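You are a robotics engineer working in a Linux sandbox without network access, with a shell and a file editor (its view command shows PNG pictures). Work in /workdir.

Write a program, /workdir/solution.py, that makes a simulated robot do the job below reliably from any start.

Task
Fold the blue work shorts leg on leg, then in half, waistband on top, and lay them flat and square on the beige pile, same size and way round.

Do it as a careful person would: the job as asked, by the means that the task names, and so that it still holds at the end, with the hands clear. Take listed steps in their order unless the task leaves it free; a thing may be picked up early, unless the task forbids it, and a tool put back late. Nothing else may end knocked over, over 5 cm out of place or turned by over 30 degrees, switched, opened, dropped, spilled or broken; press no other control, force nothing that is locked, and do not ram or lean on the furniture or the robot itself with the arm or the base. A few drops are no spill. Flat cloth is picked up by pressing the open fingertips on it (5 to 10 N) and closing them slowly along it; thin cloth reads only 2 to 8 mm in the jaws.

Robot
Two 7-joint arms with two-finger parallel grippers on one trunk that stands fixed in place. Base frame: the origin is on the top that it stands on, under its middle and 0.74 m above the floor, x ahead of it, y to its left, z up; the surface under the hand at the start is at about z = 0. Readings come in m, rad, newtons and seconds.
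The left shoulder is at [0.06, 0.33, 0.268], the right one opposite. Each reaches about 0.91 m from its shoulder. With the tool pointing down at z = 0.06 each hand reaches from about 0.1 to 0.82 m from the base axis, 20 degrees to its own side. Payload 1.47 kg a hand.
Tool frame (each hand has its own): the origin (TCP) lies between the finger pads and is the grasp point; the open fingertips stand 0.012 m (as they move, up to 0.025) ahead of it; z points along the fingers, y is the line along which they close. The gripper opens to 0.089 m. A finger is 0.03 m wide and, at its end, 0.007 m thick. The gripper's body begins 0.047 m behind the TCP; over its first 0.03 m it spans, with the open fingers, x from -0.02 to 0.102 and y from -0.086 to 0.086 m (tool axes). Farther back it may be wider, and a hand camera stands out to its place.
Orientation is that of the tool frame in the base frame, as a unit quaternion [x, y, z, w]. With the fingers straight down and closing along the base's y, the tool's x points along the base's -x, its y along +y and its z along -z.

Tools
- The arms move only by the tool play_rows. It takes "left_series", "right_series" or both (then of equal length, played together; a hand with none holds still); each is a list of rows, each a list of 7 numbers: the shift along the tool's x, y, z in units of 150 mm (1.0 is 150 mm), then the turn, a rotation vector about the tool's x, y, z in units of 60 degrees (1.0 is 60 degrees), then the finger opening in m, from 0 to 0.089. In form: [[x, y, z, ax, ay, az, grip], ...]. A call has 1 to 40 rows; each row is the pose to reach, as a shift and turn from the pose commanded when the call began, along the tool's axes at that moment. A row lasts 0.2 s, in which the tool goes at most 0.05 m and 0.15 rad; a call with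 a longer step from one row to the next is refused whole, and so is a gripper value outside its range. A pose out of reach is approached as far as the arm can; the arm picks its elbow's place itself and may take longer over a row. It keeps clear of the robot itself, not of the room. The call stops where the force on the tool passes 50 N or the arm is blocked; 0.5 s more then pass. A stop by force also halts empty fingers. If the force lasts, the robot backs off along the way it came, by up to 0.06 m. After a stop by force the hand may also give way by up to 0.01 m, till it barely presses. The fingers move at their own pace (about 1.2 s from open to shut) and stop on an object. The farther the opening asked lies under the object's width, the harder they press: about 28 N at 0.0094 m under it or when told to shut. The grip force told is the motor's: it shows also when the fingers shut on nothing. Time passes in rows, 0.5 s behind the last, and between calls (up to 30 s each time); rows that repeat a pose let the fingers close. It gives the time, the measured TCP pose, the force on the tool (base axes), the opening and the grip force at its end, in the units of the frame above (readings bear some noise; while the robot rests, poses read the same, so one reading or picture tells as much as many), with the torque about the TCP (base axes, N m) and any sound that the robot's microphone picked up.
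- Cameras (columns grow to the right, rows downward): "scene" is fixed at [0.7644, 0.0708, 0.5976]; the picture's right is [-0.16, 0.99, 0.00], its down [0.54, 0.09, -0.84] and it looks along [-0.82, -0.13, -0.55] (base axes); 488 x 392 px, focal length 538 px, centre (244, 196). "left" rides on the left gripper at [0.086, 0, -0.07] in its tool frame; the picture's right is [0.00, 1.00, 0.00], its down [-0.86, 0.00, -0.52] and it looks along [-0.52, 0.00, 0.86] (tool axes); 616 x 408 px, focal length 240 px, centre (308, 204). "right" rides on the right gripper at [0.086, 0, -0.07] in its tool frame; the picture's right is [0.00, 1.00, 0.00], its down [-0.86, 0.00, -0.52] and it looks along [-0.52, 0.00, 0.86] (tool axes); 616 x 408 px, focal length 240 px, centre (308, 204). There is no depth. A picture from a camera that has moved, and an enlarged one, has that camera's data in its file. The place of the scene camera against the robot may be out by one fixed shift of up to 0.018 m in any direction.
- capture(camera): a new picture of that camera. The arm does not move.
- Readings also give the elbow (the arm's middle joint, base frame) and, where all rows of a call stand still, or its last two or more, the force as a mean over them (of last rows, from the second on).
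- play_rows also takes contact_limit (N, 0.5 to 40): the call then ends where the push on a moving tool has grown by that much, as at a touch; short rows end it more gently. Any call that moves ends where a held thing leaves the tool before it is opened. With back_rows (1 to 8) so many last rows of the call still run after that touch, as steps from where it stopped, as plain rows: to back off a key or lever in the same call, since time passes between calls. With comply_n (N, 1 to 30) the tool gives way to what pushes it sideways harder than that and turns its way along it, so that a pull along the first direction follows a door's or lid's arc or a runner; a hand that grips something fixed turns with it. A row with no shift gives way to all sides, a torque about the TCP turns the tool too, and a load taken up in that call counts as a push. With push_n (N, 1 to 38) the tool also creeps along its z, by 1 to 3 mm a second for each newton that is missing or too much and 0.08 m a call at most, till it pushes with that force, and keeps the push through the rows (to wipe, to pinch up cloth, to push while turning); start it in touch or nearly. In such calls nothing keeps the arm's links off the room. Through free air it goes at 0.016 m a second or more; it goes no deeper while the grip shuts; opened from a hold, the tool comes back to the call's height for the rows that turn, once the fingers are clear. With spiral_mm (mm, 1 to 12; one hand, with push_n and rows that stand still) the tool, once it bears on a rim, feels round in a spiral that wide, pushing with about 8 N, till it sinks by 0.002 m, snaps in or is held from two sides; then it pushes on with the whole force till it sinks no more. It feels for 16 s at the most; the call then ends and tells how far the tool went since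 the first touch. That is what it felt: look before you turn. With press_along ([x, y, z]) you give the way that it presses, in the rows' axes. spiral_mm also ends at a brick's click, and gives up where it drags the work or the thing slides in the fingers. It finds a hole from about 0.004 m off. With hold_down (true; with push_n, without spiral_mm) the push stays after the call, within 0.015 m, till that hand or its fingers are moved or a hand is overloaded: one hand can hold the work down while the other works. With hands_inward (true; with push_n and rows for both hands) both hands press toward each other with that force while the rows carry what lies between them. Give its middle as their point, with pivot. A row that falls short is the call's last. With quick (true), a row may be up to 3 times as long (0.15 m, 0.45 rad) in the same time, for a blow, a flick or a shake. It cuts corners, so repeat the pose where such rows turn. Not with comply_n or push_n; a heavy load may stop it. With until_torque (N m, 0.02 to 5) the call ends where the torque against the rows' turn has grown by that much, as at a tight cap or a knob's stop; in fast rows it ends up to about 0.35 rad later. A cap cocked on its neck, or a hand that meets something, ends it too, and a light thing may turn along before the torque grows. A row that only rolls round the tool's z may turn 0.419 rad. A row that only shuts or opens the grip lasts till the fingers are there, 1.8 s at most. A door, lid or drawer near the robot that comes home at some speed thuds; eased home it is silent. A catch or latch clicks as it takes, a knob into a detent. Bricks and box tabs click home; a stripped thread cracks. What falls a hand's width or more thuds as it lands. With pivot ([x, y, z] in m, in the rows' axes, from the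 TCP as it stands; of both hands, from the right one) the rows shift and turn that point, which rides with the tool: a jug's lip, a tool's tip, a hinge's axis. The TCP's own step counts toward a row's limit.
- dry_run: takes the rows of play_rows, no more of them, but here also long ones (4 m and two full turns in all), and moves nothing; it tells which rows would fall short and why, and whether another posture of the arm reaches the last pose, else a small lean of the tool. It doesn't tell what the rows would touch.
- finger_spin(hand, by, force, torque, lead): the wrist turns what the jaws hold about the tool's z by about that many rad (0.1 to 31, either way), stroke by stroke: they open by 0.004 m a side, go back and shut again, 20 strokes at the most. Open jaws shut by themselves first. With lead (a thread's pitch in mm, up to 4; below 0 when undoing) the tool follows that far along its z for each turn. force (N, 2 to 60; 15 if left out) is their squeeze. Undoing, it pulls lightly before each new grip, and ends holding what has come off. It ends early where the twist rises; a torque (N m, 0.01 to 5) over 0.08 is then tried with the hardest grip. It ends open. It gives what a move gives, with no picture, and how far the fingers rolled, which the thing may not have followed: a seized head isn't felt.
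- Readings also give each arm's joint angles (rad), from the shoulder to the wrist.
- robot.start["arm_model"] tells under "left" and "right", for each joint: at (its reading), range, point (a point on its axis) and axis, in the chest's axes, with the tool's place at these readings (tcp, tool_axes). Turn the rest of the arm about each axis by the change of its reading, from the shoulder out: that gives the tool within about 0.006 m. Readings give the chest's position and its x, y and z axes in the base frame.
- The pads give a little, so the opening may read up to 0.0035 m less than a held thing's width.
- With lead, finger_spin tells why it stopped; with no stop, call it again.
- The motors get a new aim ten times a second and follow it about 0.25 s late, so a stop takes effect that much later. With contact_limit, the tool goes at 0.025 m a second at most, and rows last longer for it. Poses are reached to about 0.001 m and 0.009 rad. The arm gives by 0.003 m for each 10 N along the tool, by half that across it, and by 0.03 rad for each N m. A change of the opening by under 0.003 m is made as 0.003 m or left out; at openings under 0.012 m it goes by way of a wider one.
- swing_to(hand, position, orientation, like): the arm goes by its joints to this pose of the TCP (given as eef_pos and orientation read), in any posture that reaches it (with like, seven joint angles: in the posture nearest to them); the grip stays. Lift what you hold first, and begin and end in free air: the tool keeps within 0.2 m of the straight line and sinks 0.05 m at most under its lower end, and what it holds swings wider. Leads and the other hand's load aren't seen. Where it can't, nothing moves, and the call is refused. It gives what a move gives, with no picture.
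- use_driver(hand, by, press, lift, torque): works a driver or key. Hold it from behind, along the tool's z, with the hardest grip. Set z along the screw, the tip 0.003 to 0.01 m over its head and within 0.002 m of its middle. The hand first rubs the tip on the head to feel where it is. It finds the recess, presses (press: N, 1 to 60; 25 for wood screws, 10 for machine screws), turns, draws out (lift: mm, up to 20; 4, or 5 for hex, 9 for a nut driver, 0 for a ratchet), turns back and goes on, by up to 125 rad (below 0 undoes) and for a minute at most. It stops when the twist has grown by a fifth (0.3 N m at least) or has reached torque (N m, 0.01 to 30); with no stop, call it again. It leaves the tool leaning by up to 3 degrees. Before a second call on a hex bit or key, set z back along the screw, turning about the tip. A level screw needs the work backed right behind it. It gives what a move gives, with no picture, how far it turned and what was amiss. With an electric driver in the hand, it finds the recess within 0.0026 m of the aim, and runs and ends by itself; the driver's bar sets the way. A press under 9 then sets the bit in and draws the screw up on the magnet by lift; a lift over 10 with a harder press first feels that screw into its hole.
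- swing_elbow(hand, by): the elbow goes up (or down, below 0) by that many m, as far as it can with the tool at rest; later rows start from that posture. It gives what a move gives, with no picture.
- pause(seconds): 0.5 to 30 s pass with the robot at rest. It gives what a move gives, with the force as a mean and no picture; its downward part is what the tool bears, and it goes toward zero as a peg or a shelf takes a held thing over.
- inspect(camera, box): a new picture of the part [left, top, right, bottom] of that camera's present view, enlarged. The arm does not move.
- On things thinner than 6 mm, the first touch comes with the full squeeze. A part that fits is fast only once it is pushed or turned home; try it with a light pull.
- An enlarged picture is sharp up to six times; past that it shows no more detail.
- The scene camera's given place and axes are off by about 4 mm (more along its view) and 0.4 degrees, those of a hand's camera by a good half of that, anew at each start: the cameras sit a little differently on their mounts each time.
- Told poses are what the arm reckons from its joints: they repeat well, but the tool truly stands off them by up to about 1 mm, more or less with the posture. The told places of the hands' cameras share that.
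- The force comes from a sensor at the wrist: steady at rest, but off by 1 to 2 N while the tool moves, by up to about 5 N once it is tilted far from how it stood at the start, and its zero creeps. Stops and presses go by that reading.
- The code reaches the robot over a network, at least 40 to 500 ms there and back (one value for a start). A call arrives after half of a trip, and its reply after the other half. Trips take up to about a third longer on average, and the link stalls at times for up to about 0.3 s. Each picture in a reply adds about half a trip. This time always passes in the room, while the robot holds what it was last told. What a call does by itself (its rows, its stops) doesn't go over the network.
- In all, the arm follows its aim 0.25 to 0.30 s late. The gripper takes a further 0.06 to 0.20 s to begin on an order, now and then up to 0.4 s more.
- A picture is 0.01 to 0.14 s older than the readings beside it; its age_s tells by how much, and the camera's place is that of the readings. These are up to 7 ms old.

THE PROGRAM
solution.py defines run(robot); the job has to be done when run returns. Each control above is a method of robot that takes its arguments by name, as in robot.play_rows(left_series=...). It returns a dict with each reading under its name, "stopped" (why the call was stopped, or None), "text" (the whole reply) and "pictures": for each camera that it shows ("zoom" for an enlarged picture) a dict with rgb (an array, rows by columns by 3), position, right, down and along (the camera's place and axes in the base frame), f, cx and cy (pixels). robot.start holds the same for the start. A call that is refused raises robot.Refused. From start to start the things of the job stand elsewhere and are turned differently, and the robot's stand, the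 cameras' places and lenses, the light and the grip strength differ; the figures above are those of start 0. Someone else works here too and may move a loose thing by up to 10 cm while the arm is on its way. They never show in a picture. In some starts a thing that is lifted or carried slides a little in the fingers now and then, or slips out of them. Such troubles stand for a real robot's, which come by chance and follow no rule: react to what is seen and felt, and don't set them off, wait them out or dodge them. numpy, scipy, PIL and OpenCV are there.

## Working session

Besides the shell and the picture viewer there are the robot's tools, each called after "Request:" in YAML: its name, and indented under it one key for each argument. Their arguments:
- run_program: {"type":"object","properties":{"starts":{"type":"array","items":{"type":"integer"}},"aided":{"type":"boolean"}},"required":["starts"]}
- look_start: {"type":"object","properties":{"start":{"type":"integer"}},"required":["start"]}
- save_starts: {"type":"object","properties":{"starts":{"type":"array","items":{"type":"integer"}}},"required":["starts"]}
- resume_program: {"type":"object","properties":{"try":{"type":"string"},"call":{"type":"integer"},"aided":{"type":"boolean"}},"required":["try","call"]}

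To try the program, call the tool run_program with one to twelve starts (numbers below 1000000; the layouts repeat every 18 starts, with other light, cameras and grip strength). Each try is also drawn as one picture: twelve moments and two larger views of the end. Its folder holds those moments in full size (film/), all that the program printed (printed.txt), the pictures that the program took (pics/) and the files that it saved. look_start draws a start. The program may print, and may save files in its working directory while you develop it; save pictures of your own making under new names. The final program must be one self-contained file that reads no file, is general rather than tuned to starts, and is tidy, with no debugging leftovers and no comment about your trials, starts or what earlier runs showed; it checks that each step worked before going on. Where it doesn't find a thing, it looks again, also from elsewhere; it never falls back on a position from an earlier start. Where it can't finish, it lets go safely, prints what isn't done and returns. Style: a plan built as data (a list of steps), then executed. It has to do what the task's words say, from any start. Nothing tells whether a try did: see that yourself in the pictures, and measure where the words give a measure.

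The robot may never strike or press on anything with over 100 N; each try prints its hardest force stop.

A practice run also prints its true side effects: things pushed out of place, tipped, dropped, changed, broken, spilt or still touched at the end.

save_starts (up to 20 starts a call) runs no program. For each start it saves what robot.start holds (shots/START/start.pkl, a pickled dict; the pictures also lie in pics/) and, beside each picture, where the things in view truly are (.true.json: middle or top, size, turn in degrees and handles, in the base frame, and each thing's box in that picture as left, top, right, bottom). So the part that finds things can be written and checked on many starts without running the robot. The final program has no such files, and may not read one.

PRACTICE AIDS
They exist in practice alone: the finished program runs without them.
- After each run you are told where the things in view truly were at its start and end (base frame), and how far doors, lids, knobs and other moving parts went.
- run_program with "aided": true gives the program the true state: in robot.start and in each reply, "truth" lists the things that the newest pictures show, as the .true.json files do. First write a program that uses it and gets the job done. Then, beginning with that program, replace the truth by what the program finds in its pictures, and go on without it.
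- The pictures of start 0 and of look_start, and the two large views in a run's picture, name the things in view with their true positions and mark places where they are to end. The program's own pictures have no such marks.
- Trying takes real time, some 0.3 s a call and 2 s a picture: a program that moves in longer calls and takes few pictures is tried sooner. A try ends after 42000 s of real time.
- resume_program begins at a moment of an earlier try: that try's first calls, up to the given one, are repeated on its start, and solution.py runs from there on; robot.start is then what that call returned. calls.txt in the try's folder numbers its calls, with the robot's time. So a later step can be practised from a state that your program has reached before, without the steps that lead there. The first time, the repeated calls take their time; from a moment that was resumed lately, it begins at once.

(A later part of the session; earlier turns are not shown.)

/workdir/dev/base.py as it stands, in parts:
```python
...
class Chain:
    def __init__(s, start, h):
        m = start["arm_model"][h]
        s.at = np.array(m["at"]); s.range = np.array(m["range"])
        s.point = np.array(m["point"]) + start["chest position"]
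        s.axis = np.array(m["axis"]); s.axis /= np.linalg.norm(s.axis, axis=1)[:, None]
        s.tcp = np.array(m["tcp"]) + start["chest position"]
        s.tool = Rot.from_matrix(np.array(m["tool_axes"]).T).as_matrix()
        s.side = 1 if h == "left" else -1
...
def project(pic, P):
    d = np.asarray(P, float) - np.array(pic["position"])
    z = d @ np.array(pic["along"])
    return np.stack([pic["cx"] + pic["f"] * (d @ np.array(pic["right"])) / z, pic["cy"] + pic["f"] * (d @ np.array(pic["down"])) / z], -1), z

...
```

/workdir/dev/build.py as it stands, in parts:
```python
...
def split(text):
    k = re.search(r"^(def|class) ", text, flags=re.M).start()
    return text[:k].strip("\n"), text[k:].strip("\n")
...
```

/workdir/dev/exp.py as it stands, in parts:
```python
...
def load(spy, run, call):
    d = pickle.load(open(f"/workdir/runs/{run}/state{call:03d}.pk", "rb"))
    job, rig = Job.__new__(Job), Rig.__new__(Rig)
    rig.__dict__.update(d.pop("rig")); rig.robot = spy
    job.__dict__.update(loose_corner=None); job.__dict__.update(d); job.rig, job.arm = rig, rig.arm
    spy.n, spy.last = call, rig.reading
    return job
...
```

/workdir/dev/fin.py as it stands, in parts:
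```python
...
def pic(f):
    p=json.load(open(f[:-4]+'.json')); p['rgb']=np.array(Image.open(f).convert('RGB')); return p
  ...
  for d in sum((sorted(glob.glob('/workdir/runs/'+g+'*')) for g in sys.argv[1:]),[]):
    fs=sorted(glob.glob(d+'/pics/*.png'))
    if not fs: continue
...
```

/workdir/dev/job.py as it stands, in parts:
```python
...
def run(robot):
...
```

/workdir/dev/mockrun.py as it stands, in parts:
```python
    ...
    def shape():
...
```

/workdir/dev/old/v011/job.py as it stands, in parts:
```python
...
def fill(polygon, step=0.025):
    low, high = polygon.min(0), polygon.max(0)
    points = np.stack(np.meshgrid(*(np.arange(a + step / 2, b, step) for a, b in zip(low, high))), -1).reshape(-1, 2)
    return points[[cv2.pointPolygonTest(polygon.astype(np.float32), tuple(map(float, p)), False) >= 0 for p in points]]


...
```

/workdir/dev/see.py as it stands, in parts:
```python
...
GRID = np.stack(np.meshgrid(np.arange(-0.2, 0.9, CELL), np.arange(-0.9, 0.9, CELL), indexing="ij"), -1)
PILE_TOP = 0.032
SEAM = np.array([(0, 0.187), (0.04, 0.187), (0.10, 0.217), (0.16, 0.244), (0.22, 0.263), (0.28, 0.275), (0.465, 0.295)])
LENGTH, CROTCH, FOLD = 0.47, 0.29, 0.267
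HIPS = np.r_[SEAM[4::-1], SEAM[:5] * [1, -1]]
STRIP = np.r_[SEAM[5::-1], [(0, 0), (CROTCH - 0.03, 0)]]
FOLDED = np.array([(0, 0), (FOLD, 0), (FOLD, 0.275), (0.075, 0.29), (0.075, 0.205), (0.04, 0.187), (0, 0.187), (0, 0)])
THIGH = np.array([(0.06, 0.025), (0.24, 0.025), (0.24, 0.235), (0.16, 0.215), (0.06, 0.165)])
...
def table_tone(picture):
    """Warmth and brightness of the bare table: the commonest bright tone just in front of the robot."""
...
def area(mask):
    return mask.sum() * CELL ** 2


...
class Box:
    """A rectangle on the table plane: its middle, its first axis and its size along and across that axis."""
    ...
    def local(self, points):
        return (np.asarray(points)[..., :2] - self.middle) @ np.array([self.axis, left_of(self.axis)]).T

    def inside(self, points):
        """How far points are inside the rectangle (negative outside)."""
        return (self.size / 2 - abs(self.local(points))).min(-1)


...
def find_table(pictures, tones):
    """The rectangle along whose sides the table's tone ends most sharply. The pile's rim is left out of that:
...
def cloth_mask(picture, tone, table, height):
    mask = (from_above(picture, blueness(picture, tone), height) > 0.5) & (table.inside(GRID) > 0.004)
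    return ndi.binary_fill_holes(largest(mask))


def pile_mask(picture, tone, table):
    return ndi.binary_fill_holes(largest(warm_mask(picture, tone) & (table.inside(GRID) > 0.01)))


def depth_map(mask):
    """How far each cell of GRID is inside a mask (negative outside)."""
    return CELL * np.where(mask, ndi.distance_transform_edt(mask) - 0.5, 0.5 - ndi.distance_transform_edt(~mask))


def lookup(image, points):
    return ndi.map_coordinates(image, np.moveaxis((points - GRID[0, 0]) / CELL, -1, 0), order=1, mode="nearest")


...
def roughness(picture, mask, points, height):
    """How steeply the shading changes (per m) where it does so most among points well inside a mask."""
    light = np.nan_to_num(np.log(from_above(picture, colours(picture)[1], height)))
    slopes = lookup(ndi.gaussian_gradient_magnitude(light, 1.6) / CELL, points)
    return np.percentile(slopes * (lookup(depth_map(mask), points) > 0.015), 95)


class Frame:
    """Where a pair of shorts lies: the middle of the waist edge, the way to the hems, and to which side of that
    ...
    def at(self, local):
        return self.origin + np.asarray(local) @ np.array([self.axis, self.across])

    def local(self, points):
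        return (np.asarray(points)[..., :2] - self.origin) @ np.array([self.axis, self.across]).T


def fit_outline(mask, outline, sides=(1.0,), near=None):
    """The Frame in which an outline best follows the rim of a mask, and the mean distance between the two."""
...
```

```bash
cd /workdir; python3 dev/fin.py 025; ls runs/025_start729; cat start0/pics/000_scene.true.json 2>/dev/null | head -50; ls shots | head -30
```

```text
720 s [0.001 0.003] w [ 0.    -0.014] size [ 0.002 -0.014]
721 s [ 0.01  -0.003] w [ 0.003 -0.017] size [-0.014 -0.02 ]
722 s [0.015 0.004] w [ 0.005 -0.014] size [-0.01 -0.02]
723 s [0.005 0.001] w [-0.001 -0.005] size [-0.004 -0.005]
725 s [ 0.011 -0.001] w [ 0.002 -0.02 ] size [-0.012 -0.022]
726 s [ 0.139 -0.139] w [ 0.158 -0.158] size [-0.278 -0.317]
729 s [-0.    -0.005] w [ 0.006 -0.024] size [-0.005 -0.03 ]
732 s [ 0.019 -0.001] w [ 0.006 -0.018] size [-0.02  -0.024]
734 s [0.009 0.001] w [0.009 0.002] size [-0.008 -0.006]
736 s [ 0.001 -0.004] w [ 0.004 -0.016] size [-0.005 -0.02 ]
737 s [ 0.016 -0.003] w [0.006 0.004] size [-0.019 -0.002]
738 s [0.001 0.001] w [ 0.001 -0.012] size [ 0.    -0.013]
calls.txt
film
film.png
pics
printed.txt
solution.py
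0
1
10
11
115
12
13
133
14
15
151
16
162
164
165
166
169
17
173
178
187
191
2
25
29
3
4
43
47
5/workdir/dev/fin.py:24: RuntimeWarning: divide by zero encountered in scalar divide
  im=np.clip(im*(210/np.percentile(im[...,2],90)),0,255).astype(np.uint8)
/workdir/dev/fin.py:24: RuntimeWarning: invalid value encountered in multiply
  im=np.clip(im*(210/np.percentile(im[...,2],90)),0,255).astype(np.uint8)
/workdir/dev/fin.py:24: RuntimeWarning: invalid value encountered in cast
  im=np.clip(im*(210/np.percentile(im[...,2],90)),0,255).astype(np.uint8)
```

```bash
cd /workdir; python3 - <<'E'
import json,glob
for l in (0,1,5,7):
  for g in sorted(glob.glob(f'shots/{l}/pics/*.true.json'))[:1]:
    for t in json.load(open(g))['things']: print(l,{k:v for k,v in t.items() if k!='box'})
E
cp /tmp/m.png /tmp/ends.png; python3 dev/stages.py 025_start721 025_start729
```

```text
0 {'name': 'blue work shorts', 'centre': [0.244, -0.018, 0.027], 'corners': [[0.086, -0.032, 0.002], [0.335, -0.189, 0.006], [0.39, -0.1, 0.002], [0.248, 0.134, 0.028]], 'top_z': 0.085, 'own_corners': [[0.284, -0.059, 0.002], [0.29, 0.065, 0.001], [0.288, 0.008, 0.013], [0.333, -0.027, 0.001]], 'lies_open': 0.24, 'neck': [0.282, 0.12, 0.034]}
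0 {'name': 'folded beige work shorts', 'centre': [0.309, -0.406, 0.024], 'size': [0.317, 0.278, 0.016], 'yaw': -91.0, 'tilt': 0, 'foot_top_z': [0.016, 0.032]}
0 {'name': 'folded beige work shorts', 'centre': [0.301, -0.406, 0.008], 'size': [0.317, 0.278, 0.016], 'yaw': -94.0, 'tilt': 0, 'foot_top_z': [-0.003, 0.018]}
1 {'name': 'blue work shorts', 'centre': [0.359, -0.054, 0.027], 'corners': [[0.509, -0.101, 0.014], [0.33, 0.137, 0.006], [0.248, 0.071, 0.002], [0.294, -0.191, 0.02]], 'top_z': 0.086, 'own_corners': [[0.335, -0.002, 0.001], [0.289, -0.118, 0.001], [0.31, -0.064, 0.013], [0.279, -0.017, 0.001]], 'lies_open': 0.24, 'neck': [0.278, -0.172, 0.034]}
1 {'name': 'folded beige work shorts', 'centre': [0.38, 0.378, 0.024], 'size': [0.317, 0.278, 0.016], 'yaw': 85.0, 'tilt': 0, 'foot_top_z': [0.016, 0.032]}
1 {'name': 'folded beige work shorts', 'centre': [0.388, 0.373, 0.008], 'size': [0.317, 0.278, 0.016], 'yaw': 82.0, 'tilt': 0, 'foot_top_z': [-0.003, 0.018]}
5 {'name': 'blue work shorts', 'centre': [0.255, -0.176, 0.027], 'corners': [[0.413, -0.166, 0.002], [0.169, -0.003, 0.006], [0.111, -0.09, 0.002], [0.234, -0.326, 0.02]], 'top_z': 0.085, 'own_corners': [[0.216, -0.134, 0.002], [0.207, -0.258, 0.001], [0.21, -0.2, 0.013], [0.166, -0.165, 0.001]], 'lies_open': 0.24, 'neck': [0.214, -0.313, 0.033]}
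5 {'name': 'folded beige work shorts', 'centre': [0.359, 0.24, 0.024], 'size': [0.317, 0.278, 0.016], 'yaw': 100.0, 'tilt': 0, 'foot_top_z': [0.016, 0.032]}
5 {'name': 'folded beige work shorts', 'centre': [0.365, 0.236, 0.008], 'size': [0.317, 0.278, 0.016], 'yaw': 98.0, 'tilt': 0, 'foot_top_z': [-0.003, 0.018]}
7 {'name': 'blue work shorts', 'centre': [0.257, -0.231, 0.027], 'corners': [[0.416, -0.231, 0.002], [0.183, -0.053, 0.006], [0.119, -0.136, 0.002], [0.227, -0.379, 0.02]], 'top_z': 0.085, 'own_corners': [[0.221, -0.186, 0.001], [0.205, -0.31, 0.001], [0.212, -0.252, 0.013], [0.17, -0.214, 0.001]], 'lies_open': 0.24, 'neck': [0.208, -0.365, 0.033]}
7 {'name': 'folded beige work shorts', 'centre': [0.32, 0.16, 0.024], 'size': [0.317, 0.278, 0.016], 'yaw': 105.0, 'tilt': 0, 'foot_top_z': [0.016, 0.032]}
7 {'name': 'folded beige work shorts', 'centre': [0.328, 0.153, 0.008], 'size': [0.317, 0.278, 0.016], 'yaw': 102.0, 'tilt': 0, 'foot_top_z': [-0.003, 0.018]}
/workdir/runs/025_start721 [0.146 0.013] -19
/workdir/runs/025_start721 [0.139 0.012] -22
/workdir/runs/025_start721 [0.14 0.01] -20
/workdir/runs/025_start721 [0.141 0.019] -22
/workdir/runs/025_start721 [0.142 0.005] -19
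/workdir/runs/025_start729 [ 0.229 -0.293] 5
```

View /tmp/ends.png

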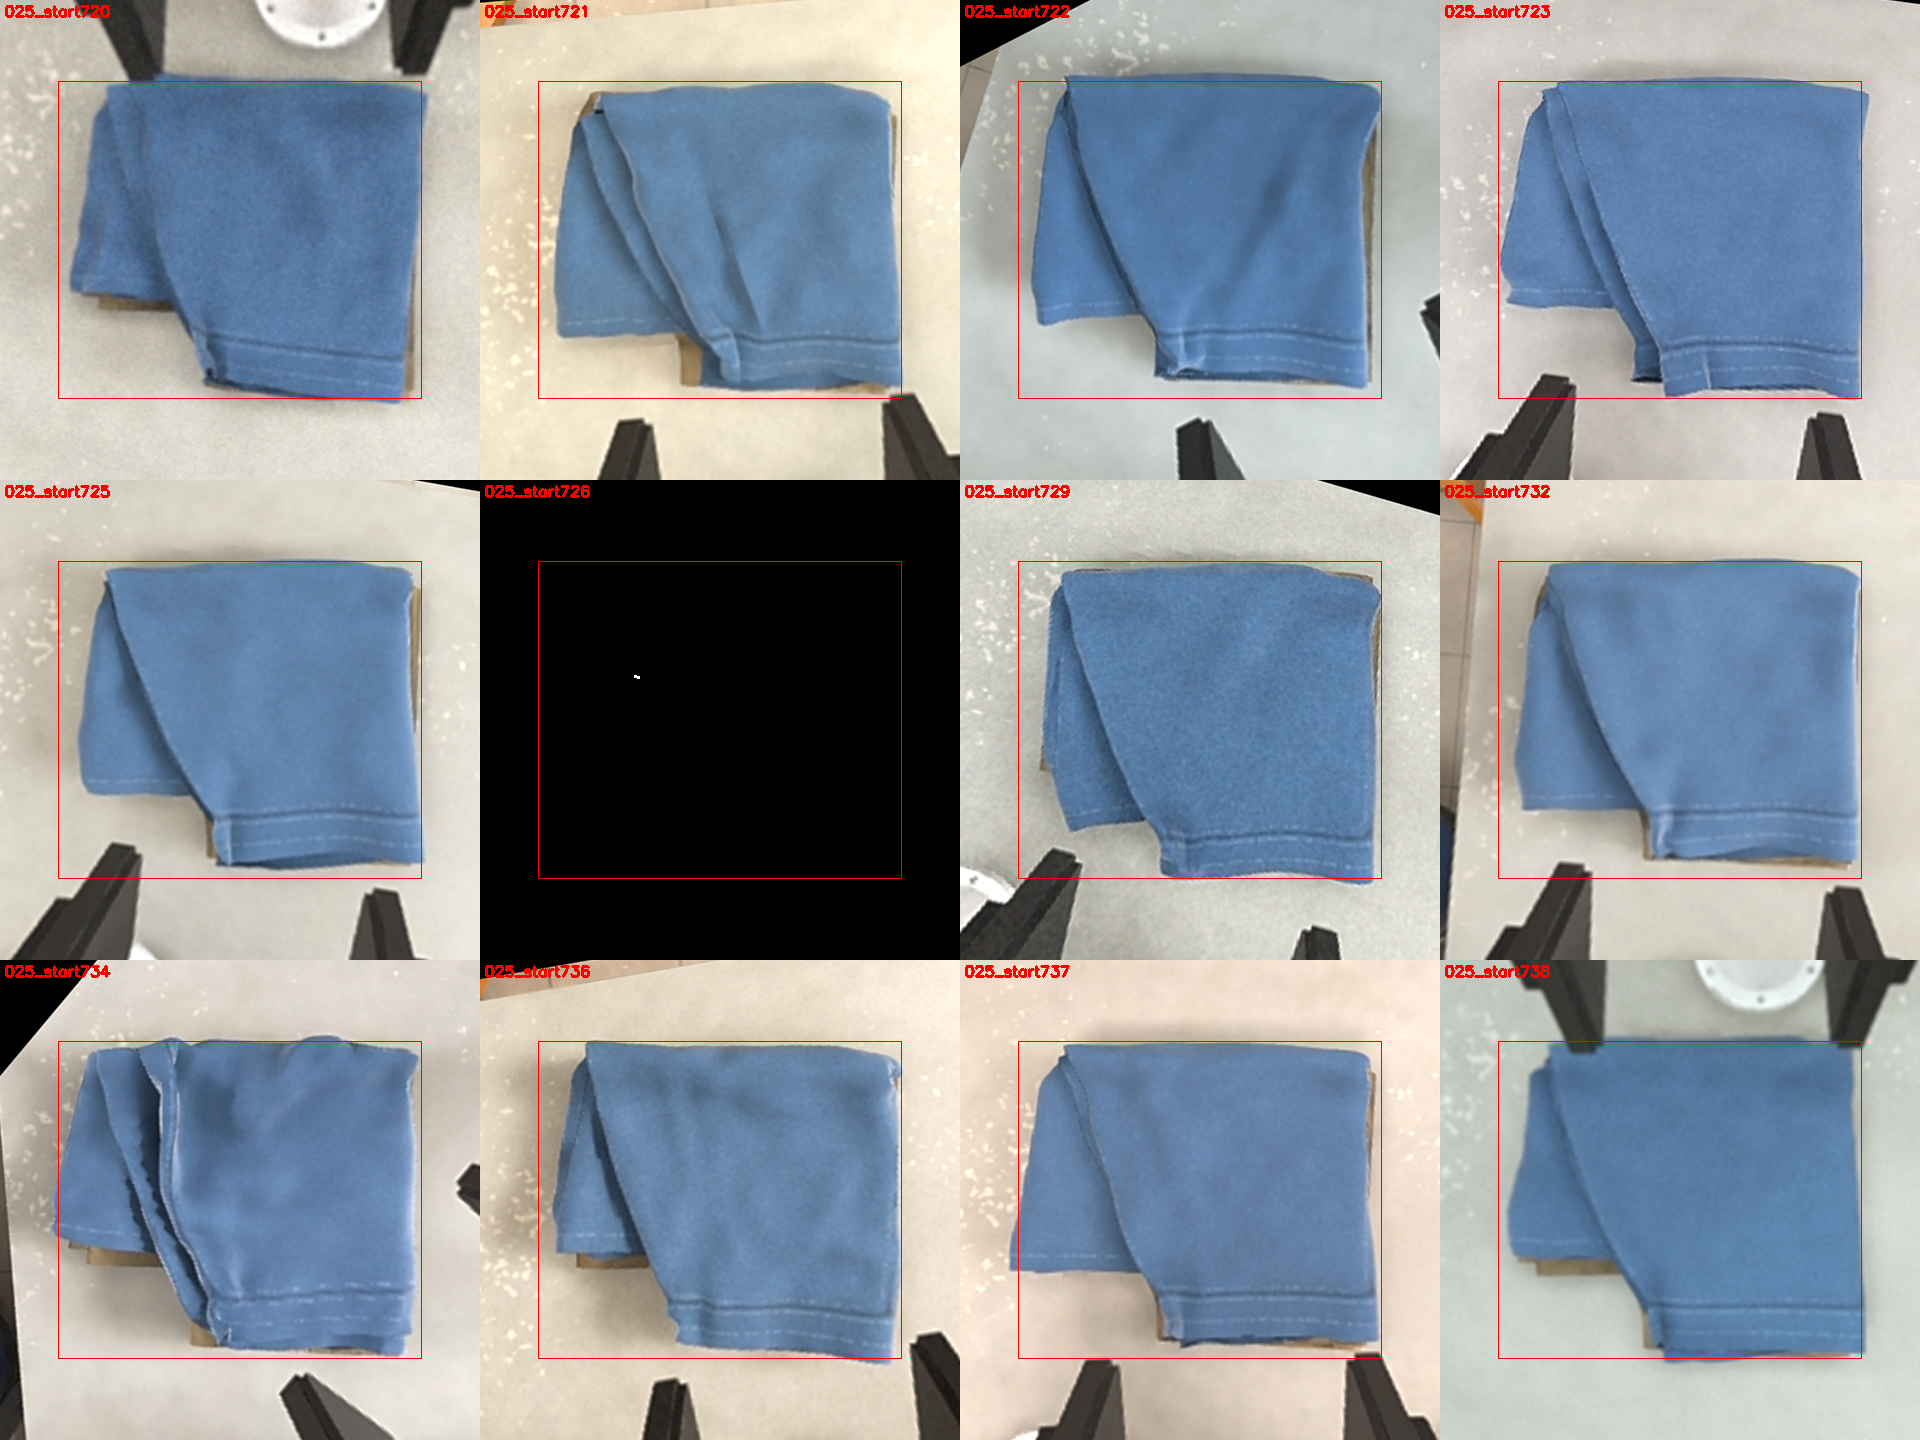

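View /tmp/m.png

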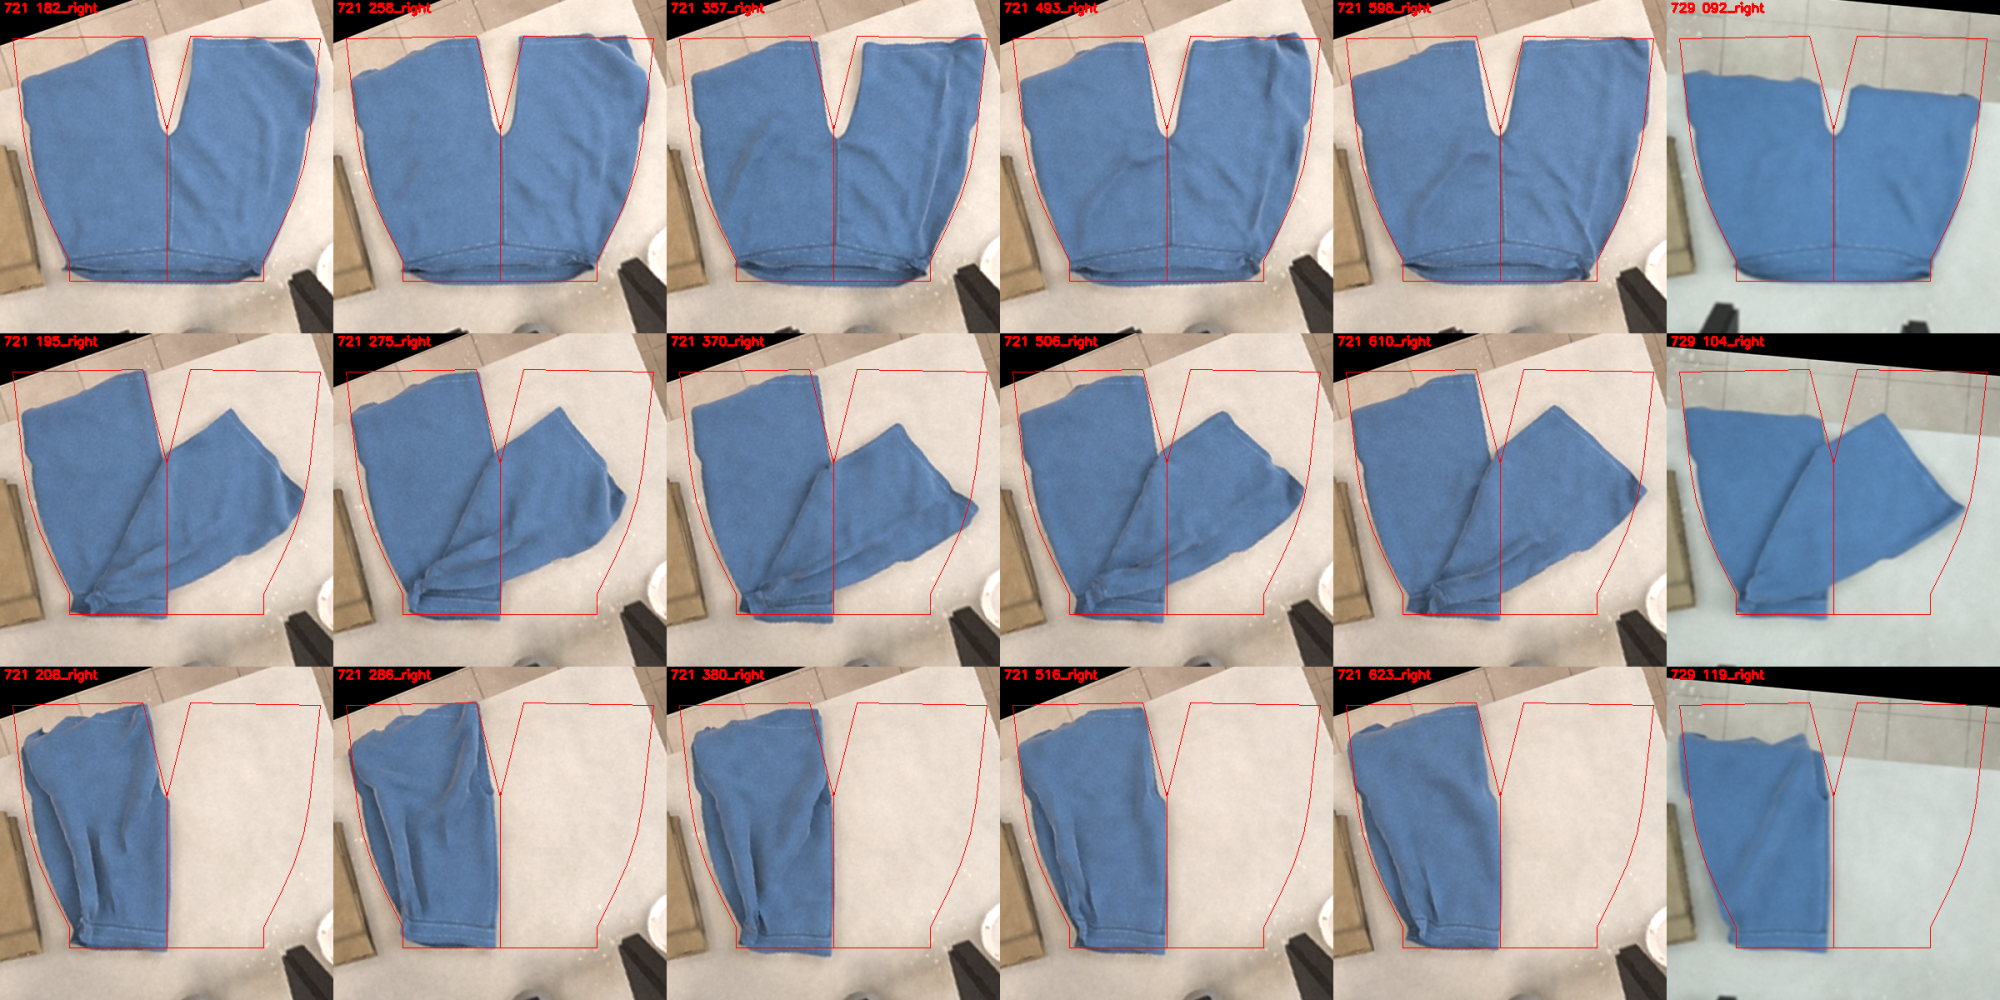

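```bash
cd /workdir; cat > dev/spreads.py <<'E'
"""spreads.py run...: every high survey picture that follows side views, from above"""
import sys,glob,json,os; sys.path.insert(0,'/workdir/dev')
from job import *
from fin import pic
ims=[]
for d in sum((sorted(glob.glob('/workdir/runs/'+g+'*')) for g in sys.argv[1:]),[]):
    fs=[f for f in sorted(glob.glob(d+'/pics/*.png'),key=lambda f:int(os.path.basename(f).split('_')[0])) if not os.path.basename(f).startswith('000')]
    J=[json.load(open(f[:-4]+'.json')) for f in fs]
    side=[j['along'][2]>-0.3 for j in J]
    for i in range(1,len(fs)):
        if side[i-1] and not side[i]:
            n=0
            while side[i-1-n]: n+=1
            p=pic(fs[i]); N=330; r=0.9/N; u=0.85-r*np.arange(N); c=p['position'][1]; w=c+0.45-r*np.arange(N)
            W=np.stack(np.meshgrid(u,w,indexing='ij'),-1); px=project(p,np.dstack([W,np.full(W.shape[:2],0.008)])).astype(np.float32)
            im=cv2.remap(p['rgb'],px,None,cv2.INTER_CUBIC); im=np.clip(im*(210/np.percentile(im[...,2],90)),0,255).astype(np.uint8)
            tk=os.path.basename(fs[i-1]).split('_')[1][0]
            cv2.putText(im,f"{d[-3:]} {os.path.basename(fs[i])[:3]} n{n//3} taker {tk} z{J[i-1]['position'][2]+0.049:.3f}",(2,14),0,0.45,(255,0,0),2); ims.append(im)
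ims+=[0*ims[0]]*(-len(ims)%6)
cv2.imwrite('/tmp/m.png',np.vstack([np.hstack(ims[i:i+6]) for i in range(0,len(ims),6)])[...,::-1]); print(len(ims))
E
python3 dev/spreads.py 025
```

```text
36
```

View /tmp/m.png

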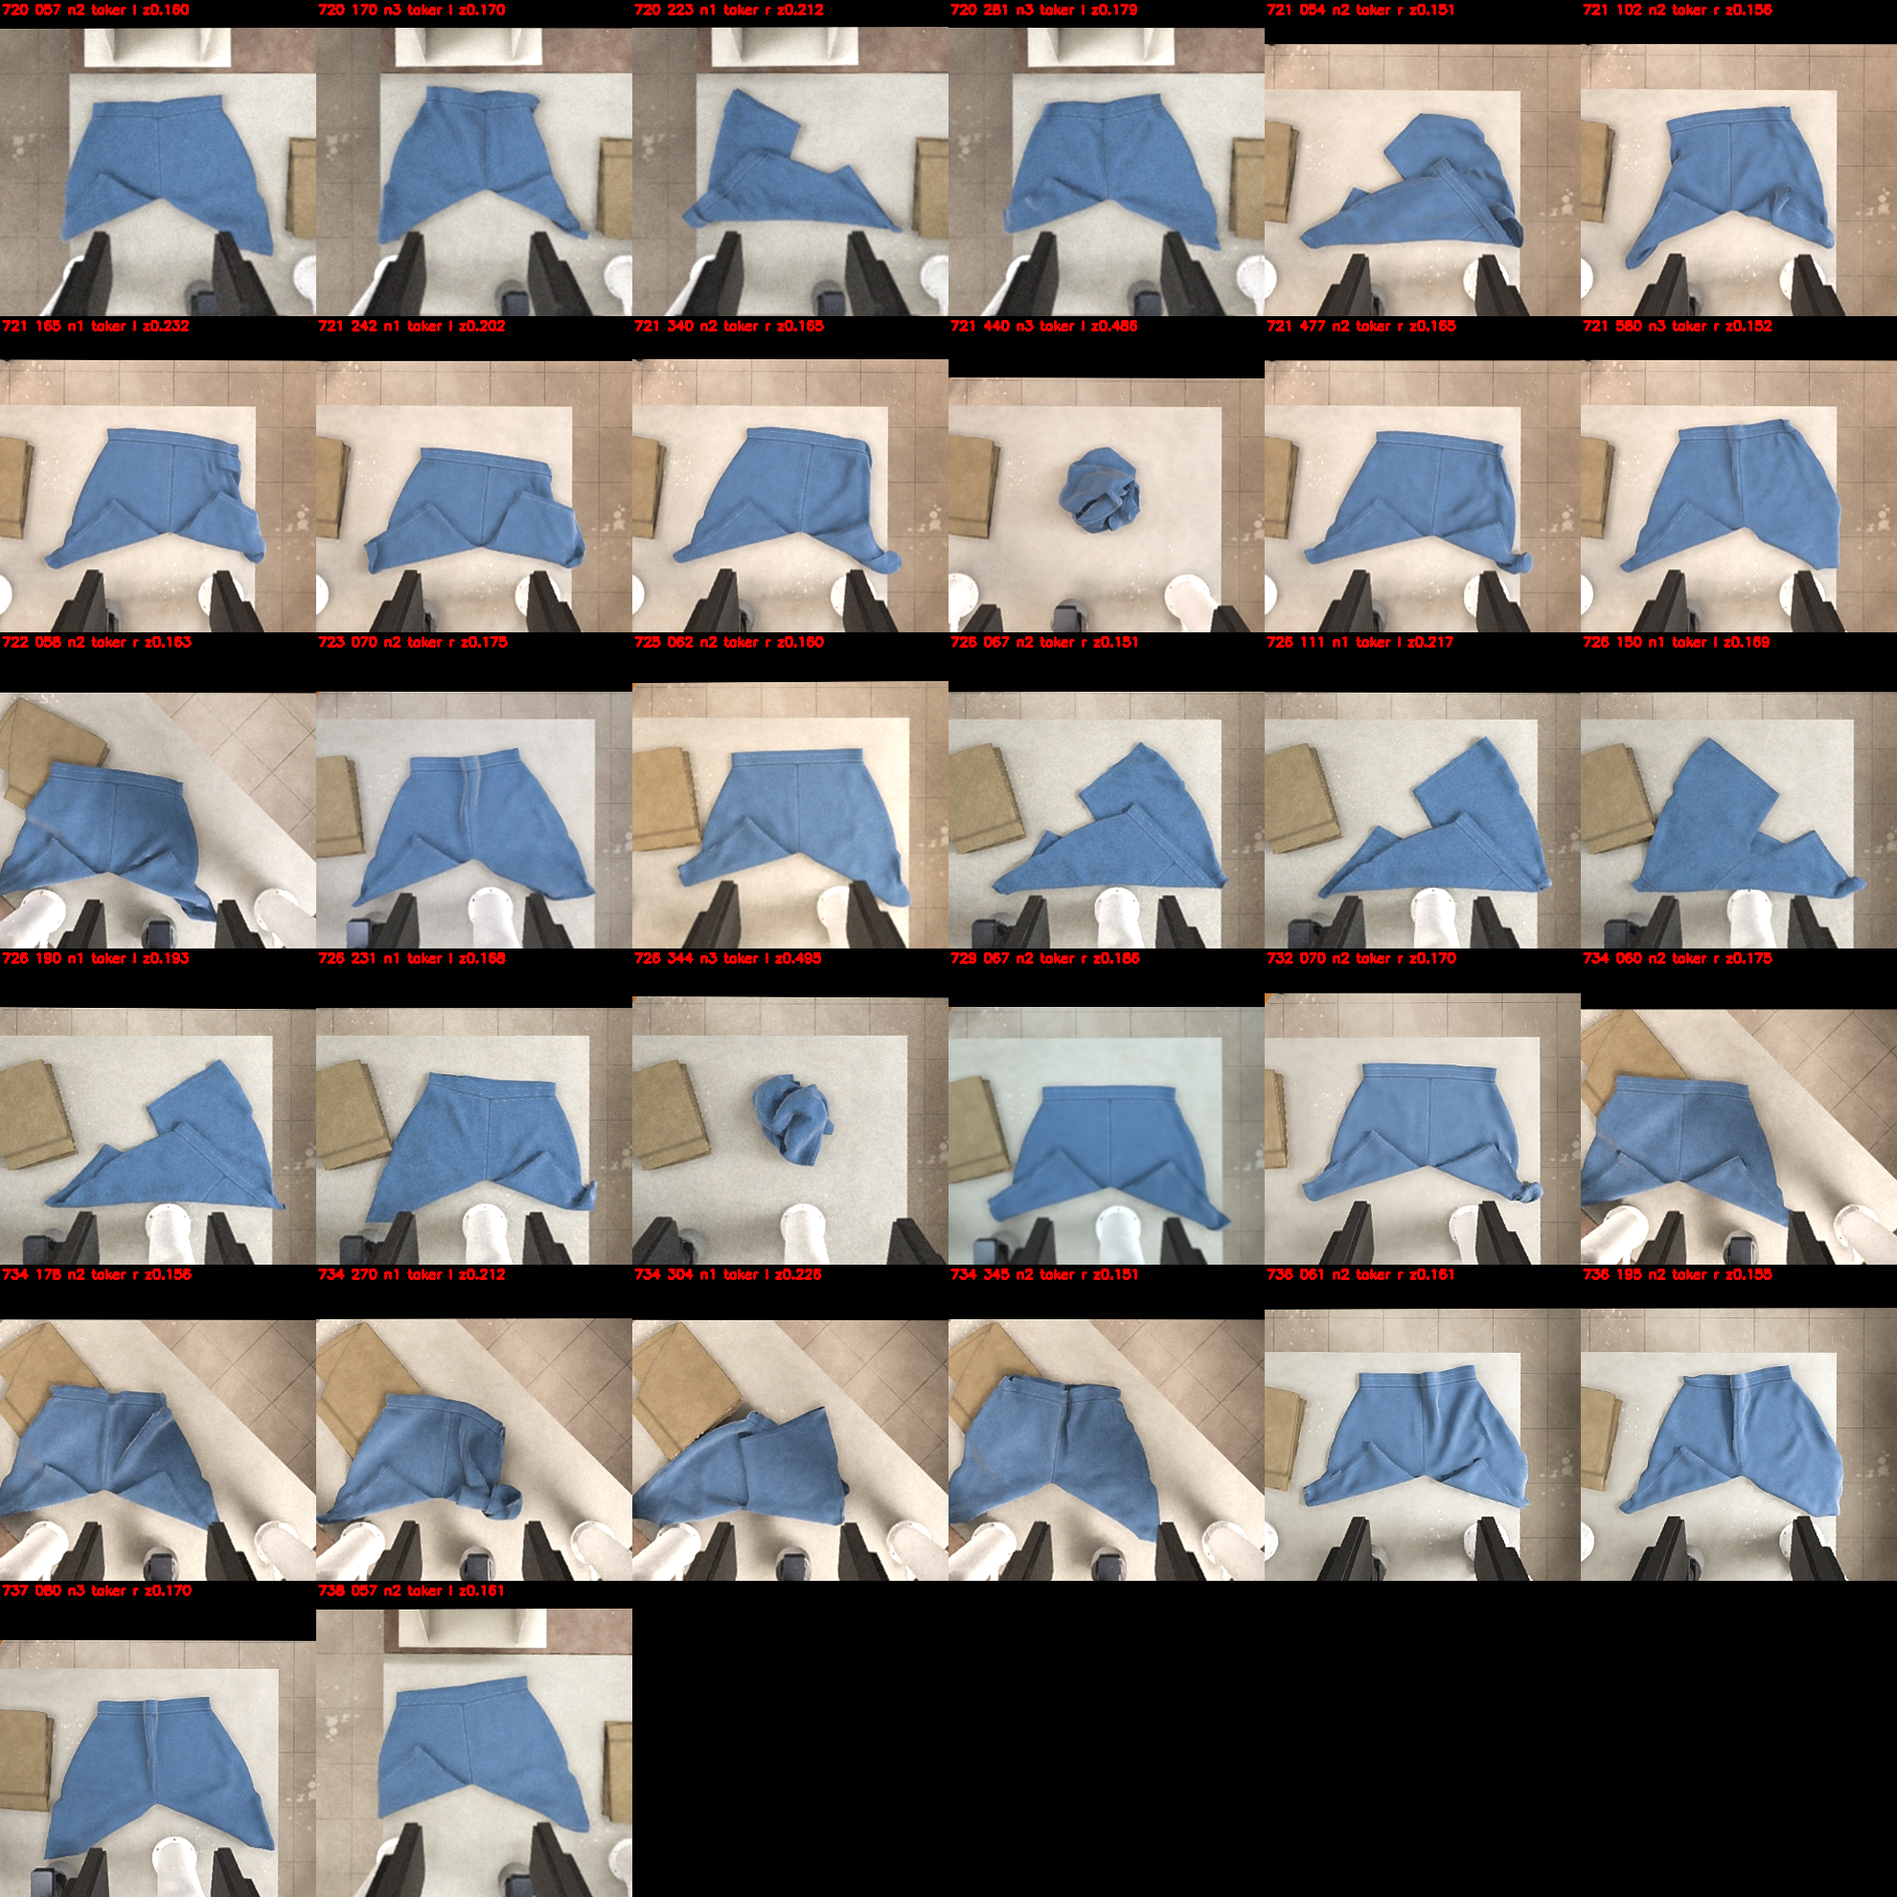

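```bash
cd /workdir; cat > dev/roughs.py <<'E'
"""roughs.py run...: roughness at lay, strip and end of unaided runs"""
import sys,glob,json,os; sys.path.insert(0,'/workdir/dev')
from job import *
from fin import pic, true_pile
np.set_printoptions(precision=3,suppress=True,linewidth=200)
for d in sum((sorted(glob.glob('/workdir/runs/'+g+'*')) for g in sys.argv[1:]),[]):
    fs=[f for f in sorted(glob.glob(d+'/pics/*.png'),key=lambda f:int(os.path.basename(f).split('_')[0])) if not os.path.basename(f).startswith('000')]
    P=[pic(f)|dict(name=os.path.basename(f)[:-4]) for f in fs]
    pics={p['name'].split('_')[1]:p for p in P[:2]}; tone={h:table_tone(p) for h,p in pics.items()}; table=find_table(pics,tone)
    D=[p for p in P[2:] if p['along'][2]<-0.8]; pile=None; print('==',d[-3:])
    for a,b in zip(D[::2],D[1::2]):
        ha,hb=a['name'].split('_')[1],b['name'].split('_')[1]
        beige=pile_mask(b,tone[hb],table); pl,m=fit_outline(beige,FOLDED,(1.0,-1.0) if pile is None else (pile.side,))
        if m<0.006 or pile is None: pile=pl
        if area(beige)<0.02:
            mask=cloth_mask(b,tone[hb],table,PILE_TOP+0.012); F,m=fit_outline(mask,FOLDED,(pile.side,),pile)
            e=np.percentile(pile.local(GRID[mask]),[0.2,99.8],axis=0)-[(0,0),(0.272,0.305)]
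            print('  END',b['name'],'fit %.4f'%m,'rough %.1f'%roughness(b,mask,F.at(fill(THIGH,0.004)),PILE_TOP+0.012),e.T.ravel()); continue
        box=Box(pile.at((FOLD/2,0.147)),pile.axis,(FOLD,0.295))
        mask=cloth_mask(a,tone[ha],table,np.interp(box.inside(GRID),[-0.06,0.0],[0.0,PILE_TOP])+0.008); A=area(mask)
        H,m=fit_outline(mask,HIPS)
        if m<0.012 and A>0.15 and lookup(depth_map(mask),H.at([(0.3,0.1),(0.3,-0.1),(0.34,0.12)])).min()>0 and H.axis[0]*pile.axis[0]>0:
            loc=H.local(GRID[mask]); miss=np.mean([2*np.interp(s,*SEAM.T)-np.ptp(np.percentile(loc[abs(loc[:,0]-s)<0.012,1],[0.5,99.5])) for s in (0.18,0.25)])
            print('  lay',a['name'],'miss %.3f'%miss,'rough',[round(float(roughness(a,mask,Frame(H.origin,H.angle,s).at(fill(THIGH,0.004)),0.008)),1) for s in (-pile.side,pile.side)]); continue
        S,m=fit_outline(mask,STRIP,(pile.side,))
        if m<0.009 and A<0.125: print('  strip',a['name'],'fit %.4f'%m,'rough %.1f'%roughness(a,mask,S.at(fill(THIGH,0.004)),0.014))
E
(python3 dev/roughs.py 025_start72 > /tmp/r1.txt &) ; python3 dev/roughs.py 025_start73 > /tmp/r2.txt; sleep 60; cat /tmp/r1.txt /tmp/r2.txt
```

```text
== 720
  lay 057_left miss 0.002 rough [13.4, 3.2]
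  lay 076_left miss 0.008 rough [3.5, 3.4]
  strip 103_left fit 0.0025 rough 8.1
  END 119_right fit 0.0031 rough 5.5 [ 0.005  0.015 -0.011 -0.022]
  END 122_right fit 0.0028 rough 5.3 [ 0.005  0.015 -0.011 -0.022]
  lay 189_left miss 0.048 rough [3.3, 4.0]
  lay 193_left miss 0.049 rough [3.2, 4.0]
  lay 281_left miss 0.004 rough [12.4, 5.5]
  lay 299_left miss 0.034 rough [3.4, 3.3]
  strip 322_left fit 0.0046 rough 9.1
  END 336_right fit 0.0036 rough 6.2 [-0.002  0.004 -0.002 -0.007]
== 721
  lay 182_right miss 0.021 rough [8.8, 4.1]
  strip 208_right fit 0.0022 rough 29.2
  strip 212_right fit 0.0023 rough 27.0
  lay 258_right miss 0.018 rough [10.3, 5.2]
  strip 286_right fit 0.0034 rough 22.7
  END 300_left fit 0.0065 rough 25.6 [ 0.007  0.    -0.005 -0.024]
  END 303_left fit 0.0064 rough 24.9 [ 0.007  0.    -0.005 -0.024]
  lay 357_right miss 0.029 rough [10.5, 7.4]
  strip 380_right fit 0.0049 rough 24.7
  END 394_left fit 0.0057 rough 22.9 [ 0.    -0.003  0.001 -0.029]
  END 397_left fit 0.0056 rough 23.0 [ 0.001 -0.003  0.001 -0.028]
  lay 493_right miss 0.025 rough [10.6, 7.4]
  strip 516_right fit 0.0048 rough 17.0
  END 530_left fit 0.0052 rough 15.6 [-0.002 -0.002  0.012 -0.015]
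  END 533_left fit 0.0054 rough 15.5 [-0.002 -0.002  0.012 -0.015]
  lay 598_right miss 0.022 rough [10.8, 7.1]
  strip 623_right fit 0.0030 rough 17.3
  END 636_left fit 0.0051 rough 15.8 [ 0.009 -0.    -0.006 -0.013]
== 722
  lay 078_right miss 0.020 rough [11.1, 9.5]
  strip 106_right fit 0.0032 rough 11.7
  END 121_left fit 0.0037 rough 9.2 [ 0.007  0.002  0.    -0.009]
== 723
  lay 100_right miss 0.020 rough [3.3, 4.6]
  strip 127_right fit 0.0020 rough 12.9
  END 145_left fit 0.0053 rough 3.1 [-0.002  0.    -0.007 -0.001]
== 725
  lay 088_right miss 0.012 rough [4.8, 7.9]
  strip 115_right fit 0.0018 rough 6.5
  END 133_left fit 0.0029 rough 4.5 [ 0.004 -0.003 -0.002 -0.014]
== 726
  lay 252_right miss 0.008 rough [4.2, 6.6]
  strip 276_right fit 0.0026 rough 5.6
  END 294_left fit 0.0044 rough 3.2 [-0.011  0.    -0.005 -0.021]
  END 298_left fit 0.0044 rough 3.3 [-0.011  0.    -0.006 -0.021]
== 729
  lay 092_right miss 0.018 rough [5.4, 3.1]
  strip 119_right fit 0.0025 rough 4.8
  END 140_left fit 0.0041 rough 4.4 [-0.004 -0.004  0.    -0.018]
== 732
  lay 091_right miss 0.012 rough [11.8, 7.0]
  strip 117_right fit 0.0023 rough 8.0
  END 135_left fit 0.0051 rough 5.4 [ 0.012 -0.002 -0.    -0.012]
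== 734
  lay 081_right miss 0.046 rough [10.5, 14.6]
  lay 084_right miss 0.044 rough [10.1, 14.4]
  lay 103_right miss 0.027 rough [6.1, 10.5]
  strip 130_right fit 0.0057 rough 32.6
  strip 133_right fit 0.0058 rough 33.1
  lay 197_right miss 0.045 rough [10.8, 10.5]
  lay 200_right miss 0.044 rough [11.3, 10.8]
  lay 217_right miss 0.021 rough [7.4, 10.6]
  strip 242_right fit 0.0063 rough 42.2
  strip 245_right fit 0.0063 rough 42.9
  lay 364_right miss 0.033 rough [7.1, 12.3]
  lay 382_right miss 0.034 rough [7.1, 12.2]
  lay 399_right miss 0.011 rough [6.5, 12.7]
  strip 422_right fit 0.0039 rough 24.3
  END 440_left fit 0.0054 rough 16.7 [ 0.003  0.002 -0.007 -0.   ]
== 736
  lay 084_right miss 0.008 rough [15.4, 10.2]
  lay 089_right miss 0.007 rough [15.2, 10.0]
  lay 109_right miss 0.006 rough [8.7, 4.0]
  strip 136_right fit 0.0029 rough 8.9
  END 151_left fit 0.0083 rough 8.6 [ 0.011 -0.007 -0.023 -0.007]
  END 155_left fit 0.0083 rough 8.3 [ 0.012 -0.007 -0.023 -0.007]
  lay 215_right miss 0.004 rough [7.4, 14.1]
  lay 219_right miss 0.004 rough [7.6, 14.6]
  lay 236_right miss 0.002 rough [6.7, 5.6]
  strip 260_right fit 0.0042 rough 21.0
  END 274_left fit 0.0036 rough 7.9 [-0.    -0.002 -0.002 -0.011]
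== 737
  strip 160_right fit 0.0041 rough 11.9
  END 179_left fit 0.0048 rough 5.0 [ 0.009 -0.003 -0.005  0.004]
== 738
  lay 057_left miss 0.005 rough [10.8, 2.7]
  lay 078_left miss 0.003 rough [4.9, 2.6]
  strip 105_left fit 0.0024 rough 3.7
  END 123_right fit 0.0048 rough 3.7 [-0.003  0.002 -0.006 -0.009]
```

```bash
cd /workdir; python3 dev/stages.py 025_start734 025_start722 025_start736
```

```text
/workdir/runs/025_start734 [0.203 0.079] -36
/workdir/runs/025_start734 [0.198 0.076] -34
/workdir/runs/025_start734 [0.199 0.084] -35
/workdir/runs/025_start722 [0.196 0.049] -36
/workdir/runs/025_start736 [0.188 0.014] -24
/workdir/runs/025_start736 [ 0.212 -0.155] 8
```

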